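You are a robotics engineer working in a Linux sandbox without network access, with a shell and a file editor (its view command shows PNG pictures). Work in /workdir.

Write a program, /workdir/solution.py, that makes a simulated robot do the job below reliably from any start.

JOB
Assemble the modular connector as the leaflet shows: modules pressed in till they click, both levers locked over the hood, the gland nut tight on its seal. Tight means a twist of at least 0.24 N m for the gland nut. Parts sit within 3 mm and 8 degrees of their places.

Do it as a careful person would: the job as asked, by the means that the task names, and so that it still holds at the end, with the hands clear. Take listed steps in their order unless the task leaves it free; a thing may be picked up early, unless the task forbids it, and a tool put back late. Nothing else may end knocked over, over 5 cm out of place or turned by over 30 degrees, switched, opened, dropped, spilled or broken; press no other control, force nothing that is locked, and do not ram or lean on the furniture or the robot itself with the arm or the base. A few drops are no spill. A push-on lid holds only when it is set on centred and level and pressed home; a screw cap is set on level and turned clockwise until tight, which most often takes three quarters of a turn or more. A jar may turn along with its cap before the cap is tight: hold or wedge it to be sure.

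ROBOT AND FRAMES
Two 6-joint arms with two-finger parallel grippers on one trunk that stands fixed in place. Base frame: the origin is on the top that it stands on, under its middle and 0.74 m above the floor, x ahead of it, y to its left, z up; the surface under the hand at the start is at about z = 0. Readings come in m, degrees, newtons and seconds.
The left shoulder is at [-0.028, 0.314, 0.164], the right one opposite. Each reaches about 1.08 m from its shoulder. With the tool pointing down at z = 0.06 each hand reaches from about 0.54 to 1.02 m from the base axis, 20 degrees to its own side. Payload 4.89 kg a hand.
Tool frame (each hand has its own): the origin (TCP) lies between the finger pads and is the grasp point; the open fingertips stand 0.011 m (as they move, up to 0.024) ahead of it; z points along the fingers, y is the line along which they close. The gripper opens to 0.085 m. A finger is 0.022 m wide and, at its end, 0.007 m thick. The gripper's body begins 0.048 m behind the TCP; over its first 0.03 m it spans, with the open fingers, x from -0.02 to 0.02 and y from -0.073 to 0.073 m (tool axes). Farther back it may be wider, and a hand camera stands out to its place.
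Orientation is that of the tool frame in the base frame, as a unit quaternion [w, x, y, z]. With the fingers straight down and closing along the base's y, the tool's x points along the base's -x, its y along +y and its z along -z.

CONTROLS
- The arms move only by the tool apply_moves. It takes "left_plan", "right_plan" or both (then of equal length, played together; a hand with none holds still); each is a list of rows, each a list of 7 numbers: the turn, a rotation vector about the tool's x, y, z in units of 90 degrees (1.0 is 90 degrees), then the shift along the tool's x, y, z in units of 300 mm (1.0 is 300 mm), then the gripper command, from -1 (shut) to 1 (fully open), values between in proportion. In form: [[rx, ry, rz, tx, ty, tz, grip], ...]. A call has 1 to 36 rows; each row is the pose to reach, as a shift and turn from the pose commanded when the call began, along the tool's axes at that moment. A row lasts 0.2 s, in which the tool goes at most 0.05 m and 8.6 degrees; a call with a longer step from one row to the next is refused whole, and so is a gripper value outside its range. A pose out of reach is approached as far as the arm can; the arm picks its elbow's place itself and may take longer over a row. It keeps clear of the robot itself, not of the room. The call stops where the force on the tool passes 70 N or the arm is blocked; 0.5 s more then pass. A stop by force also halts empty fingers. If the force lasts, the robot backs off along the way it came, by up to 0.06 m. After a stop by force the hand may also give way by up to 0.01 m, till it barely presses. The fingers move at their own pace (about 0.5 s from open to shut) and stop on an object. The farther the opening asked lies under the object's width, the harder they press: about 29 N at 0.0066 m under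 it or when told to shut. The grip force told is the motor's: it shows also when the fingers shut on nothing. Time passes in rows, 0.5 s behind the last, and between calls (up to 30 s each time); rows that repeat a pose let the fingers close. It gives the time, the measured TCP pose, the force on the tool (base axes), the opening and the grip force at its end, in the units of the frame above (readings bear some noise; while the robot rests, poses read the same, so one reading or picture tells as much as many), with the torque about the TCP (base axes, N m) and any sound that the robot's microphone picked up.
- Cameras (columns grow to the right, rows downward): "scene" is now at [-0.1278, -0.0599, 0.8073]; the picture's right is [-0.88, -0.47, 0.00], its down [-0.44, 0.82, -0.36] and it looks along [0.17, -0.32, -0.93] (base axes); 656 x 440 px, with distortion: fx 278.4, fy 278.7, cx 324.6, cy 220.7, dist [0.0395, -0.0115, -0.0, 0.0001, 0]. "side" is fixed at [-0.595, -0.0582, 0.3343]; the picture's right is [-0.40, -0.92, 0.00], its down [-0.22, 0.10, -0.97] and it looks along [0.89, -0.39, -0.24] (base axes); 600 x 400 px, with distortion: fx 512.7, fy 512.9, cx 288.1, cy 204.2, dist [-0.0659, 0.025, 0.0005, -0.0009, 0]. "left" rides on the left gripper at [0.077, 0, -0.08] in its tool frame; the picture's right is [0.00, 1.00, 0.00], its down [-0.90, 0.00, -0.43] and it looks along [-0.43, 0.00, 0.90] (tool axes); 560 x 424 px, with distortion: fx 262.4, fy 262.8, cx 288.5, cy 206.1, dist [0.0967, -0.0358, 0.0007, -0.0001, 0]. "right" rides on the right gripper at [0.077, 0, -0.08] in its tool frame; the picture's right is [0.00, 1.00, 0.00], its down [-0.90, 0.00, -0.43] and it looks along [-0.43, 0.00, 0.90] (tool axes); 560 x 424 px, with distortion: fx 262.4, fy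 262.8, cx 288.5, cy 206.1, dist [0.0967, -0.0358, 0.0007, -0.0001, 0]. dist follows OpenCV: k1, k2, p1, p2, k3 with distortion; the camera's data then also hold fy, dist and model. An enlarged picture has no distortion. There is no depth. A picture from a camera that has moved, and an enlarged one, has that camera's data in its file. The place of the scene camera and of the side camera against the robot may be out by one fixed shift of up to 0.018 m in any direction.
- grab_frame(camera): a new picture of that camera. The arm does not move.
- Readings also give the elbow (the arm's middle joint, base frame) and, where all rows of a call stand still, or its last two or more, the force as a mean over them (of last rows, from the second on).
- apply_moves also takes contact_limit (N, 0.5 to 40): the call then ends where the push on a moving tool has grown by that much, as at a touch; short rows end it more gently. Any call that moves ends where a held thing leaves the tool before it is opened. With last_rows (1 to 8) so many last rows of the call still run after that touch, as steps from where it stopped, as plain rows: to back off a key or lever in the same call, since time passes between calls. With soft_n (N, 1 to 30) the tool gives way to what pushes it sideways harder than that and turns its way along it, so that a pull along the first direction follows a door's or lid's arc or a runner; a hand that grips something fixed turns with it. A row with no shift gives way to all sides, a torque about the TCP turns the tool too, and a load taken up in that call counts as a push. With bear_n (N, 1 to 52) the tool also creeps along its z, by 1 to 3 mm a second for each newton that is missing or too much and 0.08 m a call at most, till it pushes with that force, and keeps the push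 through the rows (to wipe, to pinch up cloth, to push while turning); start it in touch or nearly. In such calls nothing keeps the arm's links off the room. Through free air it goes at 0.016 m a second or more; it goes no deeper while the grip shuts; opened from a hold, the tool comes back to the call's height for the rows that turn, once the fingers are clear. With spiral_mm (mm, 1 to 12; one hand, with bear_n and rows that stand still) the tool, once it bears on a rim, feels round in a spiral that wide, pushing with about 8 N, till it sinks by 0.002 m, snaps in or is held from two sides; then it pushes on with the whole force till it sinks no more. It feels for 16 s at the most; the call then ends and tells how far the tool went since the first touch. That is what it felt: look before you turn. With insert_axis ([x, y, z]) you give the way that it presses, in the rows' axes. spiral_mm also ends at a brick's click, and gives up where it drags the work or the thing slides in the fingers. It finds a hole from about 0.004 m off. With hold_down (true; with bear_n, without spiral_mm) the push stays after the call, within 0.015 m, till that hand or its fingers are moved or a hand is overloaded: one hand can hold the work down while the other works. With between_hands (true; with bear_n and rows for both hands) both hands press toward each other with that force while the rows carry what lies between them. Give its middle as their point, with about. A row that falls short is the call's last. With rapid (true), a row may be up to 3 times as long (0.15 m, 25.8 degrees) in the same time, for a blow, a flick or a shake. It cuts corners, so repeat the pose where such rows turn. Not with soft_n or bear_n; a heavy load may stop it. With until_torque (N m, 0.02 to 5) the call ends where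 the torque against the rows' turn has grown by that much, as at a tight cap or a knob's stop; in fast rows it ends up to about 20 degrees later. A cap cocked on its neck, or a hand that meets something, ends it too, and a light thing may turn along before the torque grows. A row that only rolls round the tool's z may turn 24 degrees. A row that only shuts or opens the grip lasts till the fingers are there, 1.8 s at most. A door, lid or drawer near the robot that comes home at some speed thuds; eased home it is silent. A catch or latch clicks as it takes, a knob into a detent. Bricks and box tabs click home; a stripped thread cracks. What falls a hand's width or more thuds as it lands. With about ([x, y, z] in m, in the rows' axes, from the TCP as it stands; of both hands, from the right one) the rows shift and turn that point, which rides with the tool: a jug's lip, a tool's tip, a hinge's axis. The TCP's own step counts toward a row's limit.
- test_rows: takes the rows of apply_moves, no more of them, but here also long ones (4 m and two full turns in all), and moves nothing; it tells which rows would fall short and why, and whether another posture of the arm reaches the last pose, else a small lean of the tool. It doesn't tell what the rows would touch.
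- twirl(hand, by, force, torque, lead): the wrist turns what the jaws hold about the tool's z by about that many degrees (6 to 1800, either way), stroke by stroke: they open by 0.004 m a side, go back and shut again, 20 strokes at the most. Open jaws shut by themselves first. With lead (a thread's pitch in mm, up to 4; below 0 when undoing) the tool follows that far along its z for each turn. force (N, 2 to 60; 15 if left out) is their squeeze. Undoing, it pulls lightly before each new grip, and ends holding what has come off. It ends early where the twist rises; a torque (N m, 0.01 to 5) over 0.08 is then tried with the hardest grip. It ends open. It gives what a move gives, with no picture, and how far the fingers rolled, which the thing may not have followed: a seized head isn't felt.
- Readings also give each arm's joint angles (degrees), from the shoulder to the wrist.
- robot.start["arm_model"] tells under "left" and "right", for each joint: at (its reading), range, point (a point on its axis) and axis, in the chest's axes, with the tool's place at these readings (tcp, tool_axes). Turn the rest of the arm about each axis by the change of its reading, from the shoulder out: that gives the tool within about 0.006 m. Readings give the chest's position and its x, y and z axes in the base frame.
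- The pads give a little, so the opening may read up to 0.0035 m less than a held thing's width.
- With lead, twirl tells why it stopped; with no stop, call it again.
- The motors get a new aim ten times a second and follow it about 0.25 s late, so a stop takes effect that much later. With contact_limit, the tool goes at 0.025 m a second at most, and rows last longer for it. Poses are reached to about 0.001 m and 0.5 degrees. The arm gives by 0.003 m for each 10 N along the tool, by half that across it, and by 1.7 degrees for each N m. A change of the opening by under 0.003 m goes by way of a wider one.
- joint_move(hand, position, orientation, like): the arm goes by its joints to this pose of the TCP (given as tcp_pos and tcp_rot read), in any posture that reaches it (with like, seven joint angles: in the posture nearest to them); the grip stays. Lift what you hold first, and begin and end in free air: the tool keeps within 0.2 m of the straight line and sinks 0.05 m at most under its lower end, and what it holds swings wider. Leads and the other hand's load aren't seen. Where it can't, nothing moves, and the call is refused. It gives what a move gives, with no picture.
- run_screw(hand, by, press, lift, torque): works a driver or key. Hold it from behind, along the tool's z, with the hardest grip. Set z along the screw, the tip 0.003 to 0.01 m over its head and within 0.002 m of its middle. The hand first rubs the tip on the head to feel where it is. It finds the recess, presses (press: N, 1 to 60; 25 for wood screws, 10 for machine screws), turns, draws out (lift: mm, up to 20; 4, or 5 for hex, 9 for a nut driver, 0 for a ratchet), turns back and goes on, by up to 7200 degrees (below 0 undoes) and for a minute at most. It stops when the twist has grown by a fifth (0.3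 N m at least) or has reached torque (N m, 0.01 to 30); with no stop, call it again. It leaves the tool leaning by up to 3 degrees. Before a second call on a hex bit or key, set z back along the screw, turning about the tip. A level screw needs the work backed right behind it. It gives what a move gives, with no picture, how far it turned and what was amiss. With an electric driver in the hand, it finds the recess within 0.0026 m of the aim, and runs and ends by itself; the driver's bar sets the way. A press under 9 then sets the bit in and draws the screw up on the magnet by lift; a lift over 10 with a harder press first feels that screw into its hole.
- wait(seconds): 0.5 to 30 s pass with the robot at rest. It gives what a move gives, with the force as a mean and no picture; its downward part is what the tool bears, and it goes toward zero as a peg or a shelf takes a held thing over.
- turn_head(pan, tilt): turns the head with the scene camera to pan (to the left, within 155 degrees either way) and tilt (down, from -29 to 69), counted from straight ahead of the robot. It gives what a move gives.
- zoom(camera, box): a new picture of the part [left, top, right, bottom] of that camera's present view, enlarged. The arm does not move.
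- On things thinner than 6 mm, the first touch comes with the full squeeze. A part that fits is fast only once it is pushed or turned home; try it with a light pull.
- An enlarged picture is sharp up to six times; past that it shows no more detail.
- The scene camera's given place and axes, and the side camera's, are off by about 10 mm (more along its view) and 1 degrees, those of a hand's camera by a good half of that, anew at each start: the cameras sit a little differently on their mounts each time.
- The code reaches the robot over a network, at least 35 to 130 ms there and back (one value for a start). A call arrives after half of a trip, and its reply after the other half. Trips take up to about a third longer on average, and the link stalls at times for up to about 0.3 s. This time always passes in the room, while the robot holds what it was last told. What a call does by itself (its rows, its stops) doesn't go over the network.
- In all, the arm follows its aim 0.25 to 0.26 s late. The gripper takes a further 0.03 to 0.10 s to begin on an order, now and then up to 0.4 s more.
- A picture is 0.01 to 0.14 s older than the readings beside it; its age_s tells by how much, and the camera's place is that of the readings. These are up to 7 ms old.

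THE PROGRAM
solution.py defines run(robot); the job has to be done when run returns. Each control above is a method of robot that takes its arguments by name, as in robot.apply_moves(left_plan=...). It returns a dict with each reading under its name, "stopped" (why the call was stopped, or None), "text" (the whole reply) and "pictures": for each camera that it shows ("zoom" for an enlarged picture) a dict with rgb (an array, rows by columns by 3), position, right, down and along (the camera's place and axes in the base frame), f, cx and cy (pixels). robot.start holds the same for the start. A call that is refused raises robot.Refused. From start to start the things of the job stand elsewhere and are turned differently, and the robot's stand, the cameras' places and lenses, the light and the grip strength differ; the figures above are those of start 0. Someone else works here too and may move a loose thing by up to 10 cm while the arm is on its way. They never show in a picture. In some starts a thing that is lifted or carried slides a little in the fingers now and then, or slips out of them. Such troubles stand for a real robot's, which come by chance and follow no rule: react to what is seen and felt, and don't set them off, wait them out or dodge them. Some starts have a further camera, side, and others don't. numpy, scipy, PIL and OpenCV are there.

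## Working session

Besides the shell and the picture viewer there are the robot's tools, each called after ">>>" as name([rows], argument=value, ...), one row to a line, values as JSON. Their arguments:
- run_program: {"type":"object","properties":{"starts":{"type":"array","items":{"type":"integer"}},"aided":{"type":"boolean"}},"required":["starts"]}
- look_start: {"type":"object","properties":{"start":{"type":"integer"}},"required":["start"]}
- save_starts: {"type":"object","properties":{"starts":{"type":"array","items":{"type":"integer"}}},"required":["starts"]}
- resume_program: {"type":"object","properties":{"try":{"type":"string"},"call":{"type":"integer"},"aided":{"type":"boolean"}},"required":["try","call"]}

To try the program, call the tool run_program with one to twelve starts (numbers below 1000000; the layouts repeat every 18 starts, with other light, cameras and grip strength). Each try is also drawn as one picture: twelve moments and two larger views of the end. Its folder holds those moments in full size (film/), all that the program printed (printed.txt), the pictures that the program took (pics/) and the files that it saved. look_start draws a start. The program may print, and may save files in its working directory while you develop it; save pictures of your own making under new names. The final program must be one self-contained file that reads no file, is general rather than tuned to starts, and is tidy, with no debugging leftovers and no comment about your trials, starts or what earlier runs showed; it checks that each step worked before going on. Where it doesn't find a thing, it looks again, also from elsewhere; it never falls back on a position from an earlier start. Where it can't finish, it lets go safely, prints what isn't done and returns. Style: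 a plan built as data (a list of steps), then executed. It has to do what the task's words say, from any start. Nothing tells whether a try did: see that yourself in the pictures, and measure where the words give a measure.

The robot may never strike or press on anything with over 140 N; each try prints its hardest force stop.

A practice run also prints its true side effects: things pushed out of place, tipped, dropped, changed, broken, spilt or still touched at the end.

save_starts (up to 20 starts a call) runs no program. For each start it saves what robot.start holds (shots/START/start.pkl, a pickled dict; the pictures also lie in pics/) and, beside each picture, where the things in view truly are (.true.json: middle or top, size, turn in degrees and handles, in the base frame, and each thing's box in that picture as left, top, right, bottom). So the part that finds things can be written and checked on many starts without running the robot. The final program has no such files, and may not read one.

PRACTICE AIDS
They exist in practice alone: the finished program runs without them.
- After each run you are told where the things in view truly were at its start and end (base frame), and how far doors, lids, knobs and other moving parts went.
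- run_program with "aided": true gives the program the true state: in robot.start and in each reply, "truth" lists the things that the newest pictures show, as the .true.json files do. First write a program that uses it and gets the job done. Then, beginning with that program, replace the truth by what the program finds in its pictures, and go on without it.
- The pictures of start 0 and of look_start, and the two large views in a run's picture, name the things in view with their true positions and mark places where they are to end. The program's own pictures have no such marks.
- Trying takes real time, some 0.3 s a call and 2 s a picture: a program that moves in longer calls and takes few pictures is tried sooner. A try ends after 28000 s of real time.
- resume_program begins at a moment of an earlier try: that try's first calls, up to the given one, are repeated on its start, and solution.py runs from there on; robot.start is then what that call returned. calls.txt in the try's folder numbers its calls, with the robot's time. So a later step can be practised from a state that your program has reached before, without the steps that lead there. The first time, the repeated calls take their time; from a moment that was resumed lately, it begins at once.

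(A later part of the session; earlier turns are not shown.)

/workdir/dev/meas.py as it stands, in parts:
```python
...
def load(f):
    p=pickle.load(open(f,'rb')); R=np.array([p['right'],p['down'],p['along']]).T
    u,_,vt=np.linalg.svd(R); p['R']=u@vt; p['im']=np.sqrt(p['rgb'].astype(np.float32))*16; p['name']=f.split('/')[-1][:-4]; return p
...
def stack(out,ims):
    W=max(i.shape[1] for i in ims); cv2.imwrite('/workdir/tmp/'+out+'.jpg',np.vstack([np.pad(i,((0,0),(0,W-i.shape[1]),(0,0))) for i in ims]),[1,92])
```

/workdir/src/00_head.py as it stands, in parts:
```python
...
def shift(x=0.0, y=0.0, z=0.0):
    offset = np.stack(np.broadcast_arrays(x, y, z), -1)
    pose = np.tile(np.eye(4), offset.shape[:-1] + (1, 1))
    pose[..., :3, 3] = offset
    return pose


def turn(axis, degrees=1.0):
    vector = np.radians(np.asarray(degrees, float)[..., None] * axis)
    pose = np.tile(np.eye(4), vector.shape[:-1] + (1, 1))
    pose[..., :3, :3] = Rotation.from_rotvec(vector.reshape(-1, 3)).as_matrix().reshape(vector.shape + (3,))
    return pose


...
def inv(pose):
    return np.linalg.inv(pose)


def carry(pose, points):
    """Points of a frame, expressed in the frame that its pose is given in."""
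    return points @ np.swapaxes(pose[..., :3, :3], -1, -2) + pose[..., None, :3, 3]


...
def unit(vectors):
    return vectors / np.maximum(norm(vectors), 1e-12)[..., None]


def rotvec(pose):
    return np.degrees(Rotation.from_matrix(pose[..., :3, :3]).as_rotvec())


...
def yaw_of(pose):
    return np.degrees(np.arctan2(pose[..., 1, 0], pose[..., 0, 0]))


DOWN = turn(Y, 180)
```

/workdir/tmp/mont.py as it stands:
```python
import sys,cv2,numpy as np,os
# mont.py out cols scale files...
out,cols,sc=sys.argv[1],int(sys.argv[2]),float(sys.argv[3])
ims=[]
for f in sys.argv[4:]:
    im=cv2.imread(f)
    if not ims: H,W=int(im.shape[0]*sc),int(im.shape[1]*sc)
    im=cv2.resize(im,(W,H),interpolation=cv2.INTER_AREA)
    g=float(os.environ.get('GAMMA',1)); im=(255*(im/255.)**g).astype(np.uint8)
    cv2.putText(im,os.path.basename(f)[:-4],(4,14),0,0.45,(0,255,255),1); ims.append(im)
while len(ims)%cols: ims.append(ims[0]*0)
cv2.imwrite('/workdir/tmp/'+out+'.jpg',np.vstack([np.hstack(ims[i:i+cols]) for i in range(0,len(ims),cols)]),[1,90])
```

```bash
cd /workdir; cat > src/10_space.py <<'EOF'


# ---------------------------------------------------------------- solids and the robot's shape

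@dataclass
class Solid:
    """A box whose edges along z are rounded: a plain box at radius 0, a cylinder at most."""
    pose: np.ndarray
    half: np.ndarray
    radius: float = 0.0

    def at(self, pose, pad=0.0):
        return Solid(pose @ self.pose, self.half + pad, self.radius + pad)

    def distance(self, points):
        out = np.abs((points - self.pose[:3, 3]) @ self.pose[:3, :3]) - self.half
        x, y, z = out[..., 0] + self.radius, out[..., 1] + self.radius, out[..., 2]
        side = np.hypot(np.maximum(x, 0), np.maximum(y, 0)) + np.minimum(np.maximum(x, y), 0) - self.radius
        return np.hypot(np.maximum(side, 0), np.maximum(z, 0)) + np.minimum(np.maximum(side, z), 0)

    def corners(self):
        angles = np.radians(np.arange(11.25, 360, 22.5))
        around = np.c_[np.cos(angles), np.sin(angles)]
        rim = np.sign(around) * (self.half[:2] - self.radius) + around * self.radius
        return carry(self.pose, np.vstack([np.c_[rim, np.full(len(rim), s * self.half[2])] for s in (-1, 1)]))


def box(x0, x1, y0, y1, z0, z1, radius=0):
    """A box between limits in mm."""
    low, high = np.array([x0, y0, z0]) * MM, np.array([x1, y1, z1]) * MM
    return Solid(shift(*(low + high) / 2), (high - low) / 2, radius * MM)


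def cylinder(radius, z0, z1):
    return box(-radius, radius, -radius, radius, z0, z1, radius)


def beads(start, end, radius, count):
    """Spheres in a row, given in mm: one line of x, y, z, radius for each."""
    return np.c_[np.linspace(start, end, count), np.full(count, radius)] * MM


def clearance(solids, centres, radii=0.0):
    """The least distance from a set of spheres to any of the solids."""
    least = np.full(centres.shape[:-2], 1.0)
    for solid in solids:
        least = np.minimum(least, (solid.distance(centres) - radii).min(-1))
    return least


def spacing(centres, radii, other_centres, other_radii):
    """The least distance between two sets of spheres."""
    squares = ((centres ** 2).sum(-1)[..., None] + (other_centres ** 2).sum(-1)[..., None, :]
               - 2 * centres @ np.swapaxes(other_centres, -1, -2))
    return (np.sqrt(np.maximum(squares, 0)) - radii[:, None] - other_radii).min((-1, -2))


MAST = [cylinder(48, 0, 85), box(-115, 80, -28, 28, 80, 118, 10),
        cylinder(19, 0, 760).at(shift(z=0.1) @ turn(Y, -11.5)),
        cylinder(100, 780, 950).at(shift(x=-0.15))]

UPPER_ARM, FOREARM, WRIST_OFFSET, WRIST_LINK, TOOL_LENGTH = 0.425, 0.392, 0.134, 0.1, 0.242
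LINK_SPHERES = [
    np.vstack([beads([0, 0, -150], [0, 0, -120], 76, 2), beads([0, 0, -80], [0, 0, 20], 64, 4),
               beads([0, 45, 0], [0, 160, 0], 63, 4)]),
    np.vstack([beads([0, 138, 50], [0, 138, 375], 60, 2), beads([0, 138, 100], [0, 138, 325], 48, 6),
               beads([0, 160, 425], [0, 10, 425], 63, 5)]),
    np.vstack([beads([0, 7, 55], [0, 7, 55], 50, 1), beads([0, 7, 105], [0, 7, 350], 42, 7)]),
    np.vstack([beads([0, -150, 0], [0, 20, 0], 44, 6), beads([-22, 0, 0], [60, 0, 0], 44, 3)]),
    np.vstack([beads([0, 0, -262], [0, 0, -112], 43, 6), beads([0, 0, -100], [0, 0, -100], 40, 1),
               beads([80, -12, -90], [80, 12, -90], 22, 2), beads([55, 0, -108], [55, 0, -108], 12, 1),
               beads([-45, 0, -108], [-45, 0, -82], 20, 2)]),
]


def fingertip(width):
    """How far the fingertips stand ahead of the TCP at an opening."""
    return np.sqrt(0.0572 ** 2 - (width / 2 - 0.006) ** 2) - 0.0332


def finger_spheres(width):
    """Both fingers with their linkage, in the tool's frame."""
    finger = np.vstack(
        [beads([-10, y, -1], [10, y, -1], 1, 3) for y in (1, 6.5)]
        + [beads([-7.5, 4, z], [7.5, 4, z], 4.5, 2) for z in (-10, -19)]
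        + [beads([-7, y, z], [7, y, z], 8, 2) for y, z in ((7, -29), (14, -39), (24, -50))]
        + [beads([-12, 7, -47], [12, 7, -47], 8, 2)])
    finger += [0, width / 2, fingertip(width), 0]
    knuckles = beads([-12, 20, -70], [12, 20, -70], 10, 2), beads([0, 56, -74], [0, 56, -74], 16, 1)
    finger = np.vstack([finger, *knuckles])
    return np.vstack([finger, finger * [1, -1, 1, 1]])


class Chain:
    """Kinematics of one arm, elbow up.

    A stance is the swing of the shoulder, the reach and the height of the wrist, and the
    pitch, roll and spin of the tool. A straight line between stances is a smooth move.
    """

    def __init__(self, model, chest):
        self.base = np.add(chest, model["point"][0])
        self.side = np.sign(model["axis"][0][2])
        self.mirror = np.diag([1, self.side, 1, 1])
        self.root = shift(*self.base) @ self.mirror

    def stance(self, pose):
        wrist = inv(self.root) @ pose @ self.mirror @ shift(z=-TOOL_LENGTH)
        x, y, height = np.moveaxis(wrist[..., :3, 3], -1, 0)
        reach = np.sqrt(np.maximum(x ** 2 + y ** 2 - WRIST_OFFSET ** 2, 0))
        swing = (np.degrees(np.arctan2(y, x) - np.arctan2(WRIST_OFFSET, reach)) + 180) % 360 - 180
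        wrist = turn(Z, -swing) @ wrist
        pitch = np.degrees(np.arctan2(-wrist[..., 0, 2], -wrist[..., 2, 2]))
        roll = np.degrees(np.arcsin(np.clip(wrist[..., 1, 2], -1, 1)))
        spin = yaw_of(DOWN @ turn(X, -roll) @ turn(Y, -pitch) @ wrist)
        return np.stack([swing, reach, height, pitch, roll, spin], -1)

    @staticmethod
    def bends(stance):
        """The angles of the shoulder and the elbow."""
        pitch = np.radians(stance[..., 3])
        out, up = stance[..., 1] - WRIST_LINK * np.cos(pitch), stance[..., 2] + WRIST_LINK * np.sin(pitch)
        cosine = (out ** 2 + up ** 2 - UPPER_ARM ** 2 - FOREARM ** 2) / (2 * UPPER_ARM * FOREARM)
        elbow = np.arccos(np.clip(cosine, -1, 1))
        shoulder = np.arctan2(out, up) - np.arctan2(FOREARM * np.sin(elbow), UPPER_ARM + FOREARM * np.cos(elbow))
        return np.degrees(shoulder), np.degrees(elbow)

    def within_range(self, stance):
        """Inside the joints' limits and away from singular postures."""
        swing, reach, _, pitch, roll, spin = np.moveaxis(stance, -1, 0)
        shoulder, elbow = self.bends(stance)
        return ((abs(swing) < 166) & (reach > 0.1) & (abs(shoulder) < 88) & (elbow > 18) & (elbow < 158)
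                & (abs(pitch) < 95) & (abs(roll) < 66) & (abs(spin) < 171))

    def frames(self, stance):
        """Poses of the shoulder, upper arm, forearm, wrist and tool."""
        swing, _, _, pitch, roll, spin = np.moveaxis(stance, -1, 0)
        lift, elbow = self.bends(stance)
        shoulder = self.root @ turn(Z, swing)
        upper = shoulder @ turn(Y, lift)
        fore = upper @ shift(z=UPPER_ARM) @ turn(Y, elbow)
        wrist = fore @ shift(0, WRIST_OFFSET, FOREARM) @ turn(Y, pitch - lift - elbow)
        tool = wrist @ shift(x=WRIST_LINK) @ turn(X, roll) @ DOWN @ turn(Z, spin) @ shift(z=TOOL_LENGTH)
        return shoulder, upper, fore, wrist, tool @ self.mirror

    def pose(self, stance):
        return self.frames(stance)[-1]

    def links(self, stance):
        """Centres and radii of the spheres of each link."""
        return [(carry(frame, spheres[:, :3]), spheres[:, 3])
                for frame, spheres in zip(self.frames(stance), LINK_SPHERES)]
EOF
cat > tmp/lib.py <<'EOF'
import glob as _g, pickle, json, sys, os
for _f in sorted(_g.glob('/workdir/src/*.py')): exec(compile(open(_f).read(),_f,'exec'))
def rpose(r,h):
    qq=r[h+'_tcp_rot']; M=shift(*r[h+'_tcp_pos']); M[:3,:3]=Rotation.from_quat(list(qq[1:])+list(qq[:1])).as_matrix(); return M
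START0=pickle.load(open('/workdir/shots/0/start.pkl','rb'))
CH={h:Chain(START0['arm_model'][h],START0['chest position']) for h in('left','right')}
def grid(out,ims,cols):
    H,W=ims[0].shape[:2]; ims=[cv2.resize(i,(W,H),interpolation=cv2.INTER_AREA) for i in ims]
    while len(ims)%cols: ims.append(ims[0]*0)
    cv2.imwrite('/workdir/tmp/'+out+'.jpg',np.vstack([np.hstack(ims[i:i+cols]) for i in range(0,len(ims),cols)]),[1,90])
EOF
cat > tmp/ov.py <<'EOF'
from lib import *
def draw(p,r,sc=2):
    im=cv2.resize((255*(p['rgb'][:,:,::-1]/255)**0.6).astype(np.uint8),None,fx=sc,fy=sc); R=np.array([p['right'],p['down'],p['along']])
    def pr(P):
        c=(P-p['position'])@R.T; n=c[:,:2]/c[:,2:]; r2=(n**2).sum(1,keepdims=True); d=p.get('dist',np.zeros(5))
        return ((n*(1+d[0]*r2+d[1]*r2**2))*p['f']+[p['cx'],p['cy']])*sc,c[:,2]
    for h,ch in CH.items():
        T=rpose(r,h); s=ch.stance(T); print(h,s.round(2),gap(ch.pose(s),T))
        f=finger_spheres(r[h+'_grip_width'])
        for c,rad in ch.links(s)+[(carry(T,f[:,:3]),f[:,3])]:
            u,z=pr(c)
            for a,b,k in zip(u,z,rad):
                if b>0.1 and abs(a).max()<5000: cv2.circle(im,tuple(a.astype(int)),int(k/b*p['f']*sc+.5),(0,0,255),1,cv2.LINE_AA)
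    for s in MAST[:3]:
        u,z=pr(s.corners()); cv2.polylines(im,[cv2.convexHull(u.astype(np.int32))],True,(0,255,0))
    return im
p=pickle.load(open('/workdir/runs/006_start17/side.pkl','rb')); ims=[draw(p,p['read'],1.6)]
for i in(0,12,17):
    s=pickle.load(open(f'/workdir/shots/{i}/start.pkl','rb')); ims.append(draw(s['pictures']['side'],s,1.6))
grid('a',ims,2)
EOF
cd tmp; python3 ov.py
```

```text
left [-1.5997e+02  4.3000e-01  4.3000e-01 -2.3000e-01 -4.0000e-02  1.1000e-01] (np.float64(2.2887833992611187e-16), np.float64(1.5882941728129412e-14))
right [18.93  0.56  0.33 -0.    0.   18.93] (np.float64(1.6653345369377348e-16), np.float64(1.8084285402496526e-14))
left [39.57  0.64  0.41 -0.    0.   39.57] (np.float64(2.044325800678625e-16), np.float64(8.793759416028543e-15))
right [-73.95   0.41   0.32   0.14  -0.08 -73.95] (np.float64(1.4946834900704541e-16), np.float64(2.2570316731022566e-14))
left [ 5.21  0.46  0.42 -0.    0.    5.21] (np.float64(1.1102230246251565e-16), np.float64(4.982796648600387e-15))
right [ 2.77  0.55  0.4  -0.    0.    2.77] (np.float64(1.6653345369377348e-16), np.float64(2.7692267070993297e-15))
left [-1.26  0.53  0.4  -0.    0.   -1.26] (np.float64(2.2887833992611187e-16), np.float64(6.0404674177343345e-15))
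right [18.94  0.56  0.33 -0.    0.   18.94] (np.float64(1.2412670766236366e-16), np.float64(5.099706262243232e-15))
```

View /workdir/tmp/a.jpg

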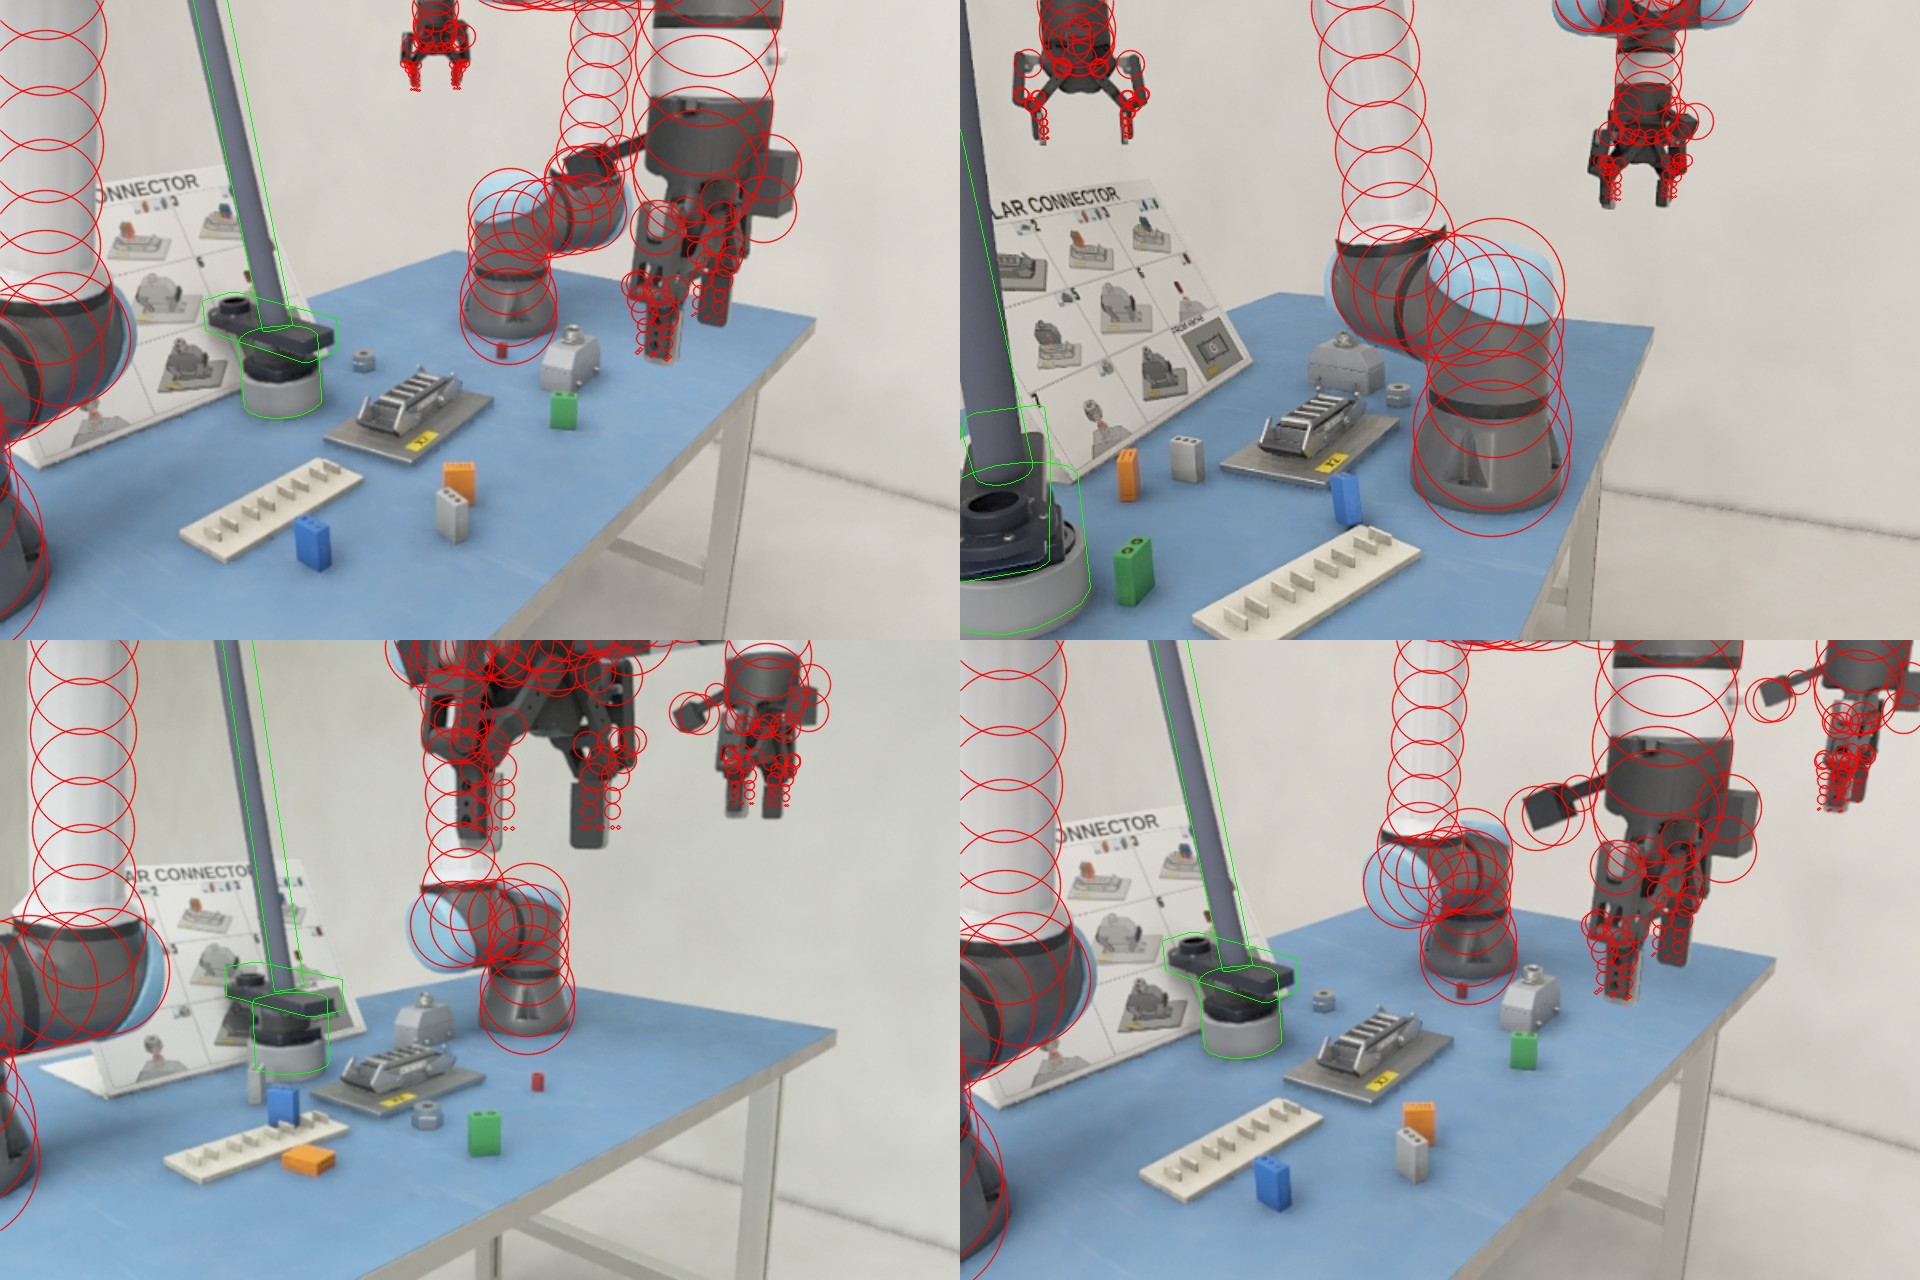

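```bash
cd /workdir; cat > dev/t1.py <<'EOF'
import sys,pickle,time,re
sys.stdout=open('log.txt','w',buffering=1)
def rpose(r,h):
    qq=r[h+'_tcp_rot']; M=shift(*r[h+'_tcp_pos']); M[:3,:3]=Rotation.from_quat(list(qq[1:])+list(qq[:1])).as_matrix(); return M
def run(robot):
    L=[robot.start]; CH={h:Chain(robot.start['arm_model'][h],robot.start['chest position']) for h in('left','right')}
    def rows(h,poses,g=0):
        st=inv(rpose(L[0],h))@poses
        return np.c_[rotvec(st)/90,st[:,:3,3]/0.3,np.full(len(st),g)].tolist()
    def go(h,s):
        ch=CH[h]; s0=ch.stance(rpose(L[0],h)); P=ch.pose(np.linspace(s0,s,61)[1:])
        for k in range(0,60,30): L[0]=robot.apply_moves(**{h+'_plan':rows(h,P[k:k+30])})
        print(h,ch.stance(rpose(L[0],h)).round(2))
    for h in CH:
        s=CH[h].stance(rpose(L[0],h)); s[2]=0.45; go(h,s)
    go('left',[-160,0.4,0.4,0,0,0]); go('right',[62,0.5,0.38,0,0,0])
    ch=CH['right']; s0=ch.stance(rpose(L[0],'right')); rng=np.random.default_rng(0); out=[]
    other=CH['left'].links(CH['left'].stance(rpose(L[0],'left'))); oc=np.vstack([c for c,_ in other]); orad=np.concatenate([r for _,r in other])
    f=finger_spheres(0.0425)
    def clear(S):
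        l=ch.links(S); l.append((carry(ch.pose(S),f[:,:3]),f[:,3])); c=np.concatenate([c for c,_ in l[1:]],-2); r=np.concatenate([r for _,r in l[1:]])
        cd=np.concatenate([c for c,_ in l[3:]],-2); rd=np.concatenate([r for _,r in l[3:]])
        cp=np.concatenate([c for c,_ in l[:2]],-2); rp=np.concatenate([r for _,r in l[:2]])
        return np.minimum(np.minimum(clearance(MAST,c,r),spacing(c,r,oc,orad)),spacing(cd,rd,cp,rp))
    t0=time.time()
    while len(out)<330:
        c=[(0,0),(0.06,0.42),(0.06,-0.42),(0,0),(0.06,0.42)][len(out)%5]
        a=rng.uniform(0,360); tilt=rng.choice([0,0,rng.uniform(0,50)]); z=rng.choice([0.03,0.05,rng.uniform(0.03,0.25)])
        R=turn(Z,a+rng.normal()*50)@turn(Y,tilt)@DOWN@turn(Z,rng.uniform(0,360))
        d=np.arange(0.36,0.0,-0.005); P=shift(c[0]+d*np.cos(np.radians(a)),c[1]+d*np.sin(np.radians(a)),z)@R
        S=ch.stance(P); cl=clear(S)
        k=np.argmax((cl<-0.02)|~ch.within_range(S)&(np.arange(len(d))>=30))
        if k<20 or cl[k]>0.02: continue
        P,S=P[k-20:k],S[k-20:k]
        if not ch.within_range(S).all() or cl[k-20]<0.04: continue
        W=np.linspace(s0,S[0],9)[1:-1]
        if clear(W).min()<0.04: continue
        g=rng.choice([0,0,1])
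        r=robot.test_rows(right_plan=rows('right',np.concatenate([ch.pose(W),P]),g))
        out.append((np.vstack([W,S]),g,r['text'])); print(len(out),round(time.time()-t0),c,r['text'][:260])
    print({k:v for k,v in r.items()})
    pickle.dump((out,rpose(L[0],'left')),open('tr.pkl','wb'))
    # wrap test
    P=ch.pose(np.linspace(s0,s0+[0,0,0,0,0,-160],9)[1:]); L[0]=robot.apply_moves(right_plan=rows('right',P))
    P=ch.pose(np.linspace(s0+[0,0,0,0,0,-160],s0+[0,0,0,0,0,110],35)[1:]); print(robot.test_rows(right_plan=rows('right',P))['text'])
    L[0]=robot.apply_moves(right_plan=rows('right',P)); print(L[0]['text'])
EOF
cat src/00_head.py src/10_space.py dev/t1.py > solution.py
```

```text
(no output)
```

>>> run_program(starts=[17], aided=true)

```text
start 17: the program ran to its end; ended at 107 s after 341 calls; force stops 0; side effects: none; picture: runs/014_start17/film.png
truly, at the start (base frame, m): connector housing middle [0.164, 0.055, 0.024], turned 97.0 degrees; connector hood middle [0.252, 0.278, 0.037], turned -86.0 degrees; gland seal middle [0.132, 0.291, 0.011], turned 40.0 degrees; grey power module middle [0.343, -0.103, 0.021], turned 72.0 degrees; orange signal module middle [0.316, -0.055, 0.021], turned 131.0 degrees; green data module middle [0.314, 0.151, 0.021], turned 115.0 degrees; blue air module middle [0.273, -0.209, 0.021], turned 88.0 degrees; gland nut middle [0.002, 0.144, 0.011], turned -73.0 degrees; module board middle [0.18, -0.17, 0.009], turned 90.0 degrees
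truly, at the end (base frame, m): connector housing middle [0.164, 0.055, 0.024], turned 97.0 degrees; connector hood middle [0.252, 0.278, 0.037], turned -86.0 degrees; gland seal middle [0.132, 0.291, 0.011], turned 40.0 degrees; grey power module middle [0.343, -0.103, 0.021], turned 72.0 degrees; orange signal module middle [0.316, -0.055, 0.021], turned 131.0 degrees; green data module middle [0.314, 0.151, 0.021], turned 115.0 degrees; blue air module middle [0.273, -0.209, 0.021], turned 88.0 degrees; gland nut middle [0.002, 0.144, 0.011], turned -73.0 degrees; right locking lever middle [0.156, 0.114, 0.026], turned to 50.0 degrees (shut 0.0, open 50.0); left locking lever middle [0.171, -0.004, 0.026], turned to 50.0 degrees (shut 0.0, open 50.0); module board middle [0.18, -0.17, 0.009], turned 90.0 degrees; leaflet middle [-0.168, -0.063, 0.133], turned 89.0 degrees
truly, parts that move: left locking lever turns from 0 (shut) to 50 (open) degrees: 50 at the start, 50 to 50 on the way, 50 at the end; right locking lever turns from 0 (shut) to 50 (open) degrees: 50 at the start, 50 to 50 on the way, 50 at the end
```

```bash
cd /workdir; head -24 runs/014_start17/log.txt | cut -c1-330; tail -32 runs/014_start17/log.txt | cut -c1-300; python3 - <<'EOF'
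import pickle,re,collections
out,_=pickle.load(open('/workdir/runs/014_start17/tr.pkl','rb'))
print(collections.Counter(m for _,_,t in out for m in re.findall(r'\(row \d+: ([^;]*)',t)))
EOF
```

```text
left [-1.24  0.53  0.45 -0.11  0.   -1.24]
right [18.99  0.57  0.45 -0.    0.   18.99]
left [-1.602e+02  4.000e-01  4.000e-01 -1.300e-01  9.000e-02 -3.500e-01]
right [ 6.209e+01  5.000e-01  3.800e-01  6.000e-02 -1.000e-01  9.000e-02]
1 0 (0, 0) right hand would fall short: row 24, 25, 26, 27 (row 24: the arm would meet the robot's body; short by 0.003 m and 0.0 degrees; no clear posture reaches the last pose from here; it does with the tool turned by [14.0, 6.0, 0.0] degrees about the base axes)
2 1 (0.06, 0.42) right hand would fall short: row 21, 22, 23, 24, 25, 26, 27 (row 21: the arm would meet the other arm; short by 0.008 m and 0.0 degrees; no clear posture reaches the last pose from here)
3 1 (0.06, -0.42) right hand would fall short: row 8, 9, 10, 11, 12, 13, 14, 15, 16, 17, 18, 19, 20, 21, 22, 23, 24, 25, 26, 27 (row 8: joint 6 at its end (1 is at the shoulder); short by 0.008 m and 48.0 degrees; no clear posture reaches the last pose from here; it does with t
4 1 (0, 0) every row is in reach
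5 1 (0.06, 0.42) right hand would fall short: row 22, 23, 24, 25, 26, 27 (row 22: the arm would meet the robot's body; short by 0.007 m and 0.0 degrees; no clear posture reaches the last pose from here)
6 1 (0, 0) right hand would fall short: row 22, 23, 24, 25, 26, 27 (row 22: the arm would meet the robot's body; short by 0.003 m and 0.0 degrees; no clear posture reaches the last pose from here)
7 2 (0.06, 0.42) right hand would fall short: row 19, 20, 21, 22, 23, 24, 25, 26, 27 (row 19: the arm would meet the robot's body; short by 0.007 m and 0.0 degrees; no clear posture reaches the last pose from here)
8 2 (0.06, -0.42) right hand would fall short: row 27 (row 27: the arm would meet the robot's body; short by 0.003 m and 0.0 degrees; no clear posture reaches the last pose from here; it does with the tool turned by [-2.0, 15.0, 0.0] degrees about the base axes)
9 2 (0, 0) right hand would fall short: row 24, 25, 26, 27 (row 24: the arm would meet the robot's body; short by 0.007 m and 0.0 degrees; no clear posture reaches the last pose from here)
10 2 (0.06, 0.42) right hand would fall short: row 24, 25, 26, 27 (row 24: the arm would meet the other arm; short by 0.006 m and 0.0 degrees; no clear posture reaches the last pose from here; it does with the tool turned by [1.0, 15.0, 0.0] degrees about the base axes)
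11 2 (0, 0) every row is in reach
12 3 (0.06, 0.42) right hand would fall short: row 23, 24, 25, 26, 27 (row 23: the arm would meet the other arm; short by 0.007 m and 0.0 degrees; no clear posture reaches the last pose from here; it does with the tool turned by [10.0, 11.0, 0.0] degrees about the base axes)
13 3 (0.06, -0.42) right hand would fall short: row 8, 9, 10, 11, 12, 13, 14, 15, 16, 17, 18, 19, 20, 21, 22, 23, 24, 25, 26, 27 (row 8: joint 6 at its end (1 is at the shoulder); short by 0.057 m and 169.0 degrees; another posture of the arm reaches the last pose)
14 3 (0, 0) right hand would fall short: row 26, 27 (row 26: the arm would meet the robot's body; short by 0.006 m and 0.0 degrees; no clear posture reaches the last pose from here; it does with the tool turned by [-11.0, -10.0, 0.0] degrees about the base axes)
15 3 (0.06, 0.42) right hand would fall short: row 22, 23, 24, 25, 26, 27 (row 22: the arm would meet the robot's body; short by 0.009 m and 0.0 degrees; no clear posture reaches the last pose from here)
16 3 (0, 0) right hand would fall short: row 24, 25, 26, 27 (row 24: the arm would meet the robot's body; short by 0.007 m and 0.0 degrees; no clear posture reaches the last pose from here)
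17 4 (0.06, 0.42) right hand would fall short: row 24, 25, 26, 27 (row 24: the arm would meet the other arm; short by 0.004 m and 0.0 degrees; no clear posture reaches the last pose from here)
18 4 (0.06, -0.42) right hand would fall short: row 8, 22, 23, 24, 25, 26, 27 (row 8: the arm would meet the robot's body; short by 0.034 m and 218.0 degrees; no clear posture reaches the last pose from here)
19 5 (0, 0) every row is in reach
20 5 (0.06, 0.42) right hand would fall short: row 25, 26, 27 (row 25: the arm would meet the other arm; short by 0.005 m and 0.0 degrees; no clear posture reaches the last pose from here; it does with the tool turned by [30.0, 2.0, 0.0] degrees about the base axes)
322 69 (0.06, 0.42) right hand would fall short: row 23, 24, 25, 26, 27 (row 23: the arm would meet the other arm; short by 0.007 m and 0.0 degrees; no clear posture reaches the last pose from here)
323 70 (0.06, -0.42) every row is in reach
324 70 (0, 0) right hand would fall short: row 24, 25, 26, 27 (row 24: the arm would meet the robot's body; short by 0.008 m and 0.0 degrees; no clear posture reaches the last pose from here; it does with the tool turned by [-13.0, 27.0, 0.0] degrees about the base axes)
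325 70 (0.06, 0.42) right hand would fall short: row 21, 22, 23, 24, 25, 26, 27 (row 21: the arm would meet the robot's body; short by 0.006 m and 0.0 degrees; no clear posture reaches the last pose from here)
326 70 (0, 0) every row is in reach
327 70 (0.06, 0.42) right hand would fall short: row 17, 18, 19, 20, 21, 22, 23, 24, 25, 26, 27 (row 17: the arm would meet the robot's body; short by 0.004 m and 0.0 degrees; no clear posture reaches the last pose from here)
328 71 (0.06, -0.42) right hand would fall short: row 23, 24, 25, 26, 27 (row 23: the arm would meet the robot's body; short by 0.007 m and 0.0 degrees; no clear posture reaches the last pose from here; it does with the tool turned by [-10.0, 10.0, 5.0] degrees about the base axes
329 71 (0, 0) right hand would fall short: row 25, 26, 27 (row 25: the arm would meet the robot's body; short by 0.003 m and 0.0 degrees; no clear posture reaches the last pose from here; it does with the tool turned by [14.0, 6.0, 0.0] degrees about the base axes)
330 71 (0.06, 0.42) right hand would fall short: row 21, 22, 23, 24, 25, 26, 27 (row 21: the arm would meet the other arm; short by 0.004 m and 0.0 degrees; no clear posture reaches the last pose from here)
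{'stopped': None, 'text': 'right hand would fall short: row 21, 22, 23, 24, 25, 26, 27 (row 21: the arm would meet the other arm; short by 0.004 m and 0.0 degrees; no clear posture reaches the last pose from here)', 'right hand would fall short': 'row 21, 22, 23, 24, 25, 26, 27 (row 21: the arm woul
right hand would fall short: row 23, 24, 25, 26, 27, 28, 29, 30, 31, 32, 33, 34 (row 23: joint 6 at its end (1 is at the shoulder); short by 0.001 m and 162.0 degrees; another posture of the arm reaches the last pose)
t: 106.8
left_tcp_pos: [-0.2707, 0.682, 0.325]
left_tcp_rot: [0.0, 0.985, -0.175, -0.001]
left_contact_force: [0.2, -0.3, 0.4]
left_moment: [0.03, 0.04, -0.01]
left_grip_width: 0.0427
left_finger_force: 0.2
left_joint angles: [-160.1, -12.6, 0.0, 104.3, 91.9, 90.0, -0.3]
left_elbow: [0.1475, 0.3926, 0.5792]
right_tcp_pos: [0.1753, 0.0847, 0.3036]
right_tcp_rot: [0.003, 0.407, 0.914, -0.003]
right_contact_force: [0.3, -0.3, 0.4]
right_moment: [-0.04, -0.02, 0.01]
right_grip_width: 0.0425
right_finger_force: 0.0
right_joint angles: [62.3, 1.6, 0.0, 94.6, 95.9, 90.3, 110.3]
right_elbow: [0.0571, -0.4073, 0.5885]
right joints allow a turn about the tool's z of: [60.0, -280.0]
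chest position: [-0.0002, -0.0001, 0.1641]
chest axes: [[1.0, 0.0, 0.0], [0.0, 1.0, 0.0], [0.0, 0.0, 1.0]]
head pan, tilt: [27.8, 66.3]
Counter({"the arm would meet the robot's body": 162, 'the arm would meet the other arm': 79, 'joint 6 at its end (1 is at the shoulder)': 17})
```

```bash
cd /workdir/tmp; cat > tr.py <<'EOF'
from lib import *
import re
out,LP=pickle.load(open('/workdir/runs/014_start17/tr.pkl','rb'))
ch=CH['right']; other=CH['left'].links(CH['left'].stance(LP))
D=[]
for n,(S,g,t) in enumerate(out):
    m=re.search(r'\(row (\d+): ([^;]*); short by ([\d.]+)',t)
    if m and (int(m[1])<10 or 'meet' not in m[2]): continue
    if m:
        k=int(m[1])-1; s=S[k]+(S[k-1]-S[k])*float(m[3])/0.005
    else: s=S[-1]
    f=finger_spheres(0.0425*(1+g)); l=ch.links(s); T=ch.pose(s)
    parts={'upper':l[1],'fore':l[2],'wrist':l[3],'body':(l[4][0][:7],l[4][1][:7]),'cam':(l[4][0][7:10],l[4][1][7:10]),'box':(l[4][0][10:],l[4][1][10:]),'fing':(carry(T,f[:,:3]),f[:,3])}
    d={}
    for a,(c,r) in parts.items():
        for i,nm in enumerate(['foot','plate','pole','head']): d[a,nm]=clearance([MAST[i]],c,r)
        d[a,'obase']=spacing(c,r,other[0][0][:3],other[0][1][:3]); d[a,'oshoul']=spacing(c,r,other[0][0][3:],other[0][1][3:])
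        for i in range(1,5): d[a,'o%d'%i]=spacing(c,r,*other[i])
        if a not in('upper','fore'):
            d[a,'own0']=spacing(c,r,*l[0]); d[a,'own1']=spacing(c,r,*l[1])
            if a!='wrist': d[a,'own2']=spacing(c,r,*l[2])
    o=sorted(d,key=d.get); D.append((o[0],bool(m),d[o[0]]*1000,o[1],d[o[1]]*1000,g,n,s,m and m[2]))
if __name__=='__main__':
  for key in sorted({x[0] for x in D},key=lambda k:k[::-1]):
    print(key,'stop',sorted(round(x[2]) for x in D if x[0]==key and x[1]),'| free',sorted(round(x[2]) for x in D if x[0]==key and not x[1]))
EOF
python3 tr.py
```

```text
('fing', 'foot') stop [-9, 6, 7, 7, 10] | free []
('body', 'o1') stop [18, 21] | free []
('box', 'obase') stop [20] | free []
('fing', 'obase') stop [9, 9, 9, 10, 12, 14, 16, 17, 17, 20, 20, 21, 22, 22, 23, 26, 26, 29, 30, 30, 31, 31] | free []
('box', 'oshoul') stop [-5, 0, 1, 2, 2, 3, 4, 4, 4, 5, 5, 6, 7, 7, 8, 9, 9, 10, 13, 14, 15, 16, 18, 20, 22, 29] | free []
('cam', 'oshoul') stop [-13, -8, -6, -5, -3, -2, -2, -1, 0, 2, 2, 2, 3, 3, 4, 5, 7, 7, 7, 7, 8, 8, 8, 8, 8, 9, 10, 10, 10, 11, 11, 11, 12, 12, 13, 14, 22, 27, 28] | free []
('fing', 'oshoul') stop [-2, -1, -1, -1, 0, 0, 0, 1, 1, 2, 3, 3, 3, 3, 4, 5, 5, 6, 7, 9, 9, 10, 13, 13, 14, 15, 15, 16, 17, 19, 19, 20, 21, 23, 24, 26, 27, 29] | free []
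('box', 'own0') stop [24] | free [18]
('cam', 'own0') stop [6, 8, 9, 9, 10, 10, 13, 14, 14, 15, 16] | free []
('fing', 'own0') stop [7, 10, 10, 11, 12, 14, 15, 16, 17, 17, 19, 20, 20, 21, 21, 22, 23, 23, 23, 25, 25, 25, 26, 28, 28, 29, 30, 31] | free [20, 26, 28]
('body', 'plate') stop [-1] | free [-19, -18, -18, -17, -17]
('box', 'plate') stop [1] | free [-20, -19, -19, -18, -18, -17, -16, -16, -15, -15]
('cam', 'plate') stop [-19] | free [-20, -20, -20, -20, -20, -20, -20, -20, -19, -19, -18, -5, 1]
('fing', 'plate') stop [-25, -20, -19, -15, -13, -12, -12, -12, -9, -9, -9, -8, -7, -7, -4, -2, 1] | free [-20, -20, -20, -19, -19, -19, -19, -19, -18, -18, -18, -17, -17, -17, -16, -16, -16, -16, -5, 0, 2]
('box', 'pole') stop [-13] | free []
('cam', 'pole') stop [-16, -13, -11, -9] | free [-18, -17, -16]
('fing', 'pole') stop [-20, -12, -11, -10, -8, -8, -7, -7, -7, -6] | free [-5, 1]
('upper', 'pole') stop [-7, 20, 20, 28, 34] | free [-15, 12]
('wrist', 'pole') stop [-8, -7, -6, -6, -6, -6, -6, -5, -5, -5, -4, -4, -4, -4, -4, -4, -4, -4, -2, -2, -2, -2, -1, -1, 0, 1] | free [-20, -20, -20, -19, -19, -19, -19, -19, -19, -19, -17, 21]
```

```bash
cd /workdir
python3 - <<'EOF'
import re
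s=open('/workdir/src/10_space.py').read()
a=s.index('@dataclass\nclass Solid'); b=s.index('def beads')
s=s[:a]+'''BEVELS = unit(np.array([d for d in itertools.product((-1, 0, 1), repeat=3) if any(d)]))


@dataclass
class Solid:
    """A convex body: its corners, and planes around it as outward normal and offset."""
    corners: np.ndarray
    planes: np.ndarray

    def at(self, pose, pad=0.0):
        return Solid(carry(pose, self.corners), self.planes @ inv(pose) - [0, 0, 0, pad])

    def distance(self, points):
        return (points @ self.planes[:, :3].T + self.planes[:, 3]).max(-1)

    def hides(self, points, eye):
        """Whether the solid stands between each point and the eye."""
        over = points @ self.planes[:, :3].T + self.planes[:, 3] + 0.3 * MM
        rate = (eye - points) @ self.planes[:, :3].T + 1e-12
        cross = -over / rate
        return np.where(rate < 0, cross, 0).max(-1).clip(0) < np.where(rate > 0, cross, 1).min(-1).clip(None, 1)


def solid(*outlines):
    corners = np.vstack(outlines)
    normals = np.unique(np.vstack([ConvexHull(corners).equations[:, :3], BEVELS]).round(5), axis=0)
    return Solid(corners, np.c_[normals, -(corners @ normals.T).max(0)])


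def slab(x0, x1, y0, y1, *heights):
    """The corners of a rectangle at each height, given in mm."""
    return np.array([(x, y, z) for z in heights for x, y in ((x0, y0), (x1, y0), (x1, y1), (x0, y1))]) * MM


def ring(radius, *heights, sides=24):
    """The corners of a regular polygon at each height, given in mm."""
    angles = (np.arange(sides) + 0.5) * 2 * np.pi / sides
    return np.array([(radius * np.cos(a), radius * np.sin(a), z) for z in heights for a in angles]) * MM


'''+s[b:]
a=s.index('def clearance'); b=s.index('def spacing')
s=s[:a]+'''def clearance(solids, centres, radii=0.0):
    """The least distance from a set of spheres to any of the solids, up to 0.1."""
    distances = np.full(centres.shape[:-1], 1.0)
    for body in solids:
        low, high = body.corners.min(0) - 0.1, body.corners.max(0) + 0.1
        near = ((centres > low) & (centres < high)).all(-1)
        distances[near] = np.minimum(distances[near], body.distance(centres[near]))
    return (distances - radii).min(-1).clip(None, 0.1)


def joined(groups):
    """Several groups of spheres, each as centres and radii, as one."""
    return np.concatenate([c for c, _ in groups], -2), np.concatenate([r for _, r in groups])


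'''+s[b:]
a=s.index('MAST = '); b=s.index('UPPER_ARM,')
s=s[:a]+'''MAST = [solid(ring(48, 0, 85)),
        solid(slab(-112, 79, -27, 27, 80, 116)),
        solid(ring(19, 100), ring(19, 850) - 0.153 * X),
        solid(ring(100, 780, 950) - 0.15 * X)]

'''+s[b:]
open('/workdir/src/10_space.py','w').write(s)
EOF
GAMMA=0.8 python3 tmp/mont.py a 4 0.85 runs/004_start12/{nut0,nut1,orange0,orange1,blue0,blue1,hous0,hous3}.png runs/006_start17/{hood0,hood2,seal0,grey0}.png runs/009_start17/held_{grey,hood}*.png runs/011_start17/held_{nut,seal}.png
```

```text
(no output)
```

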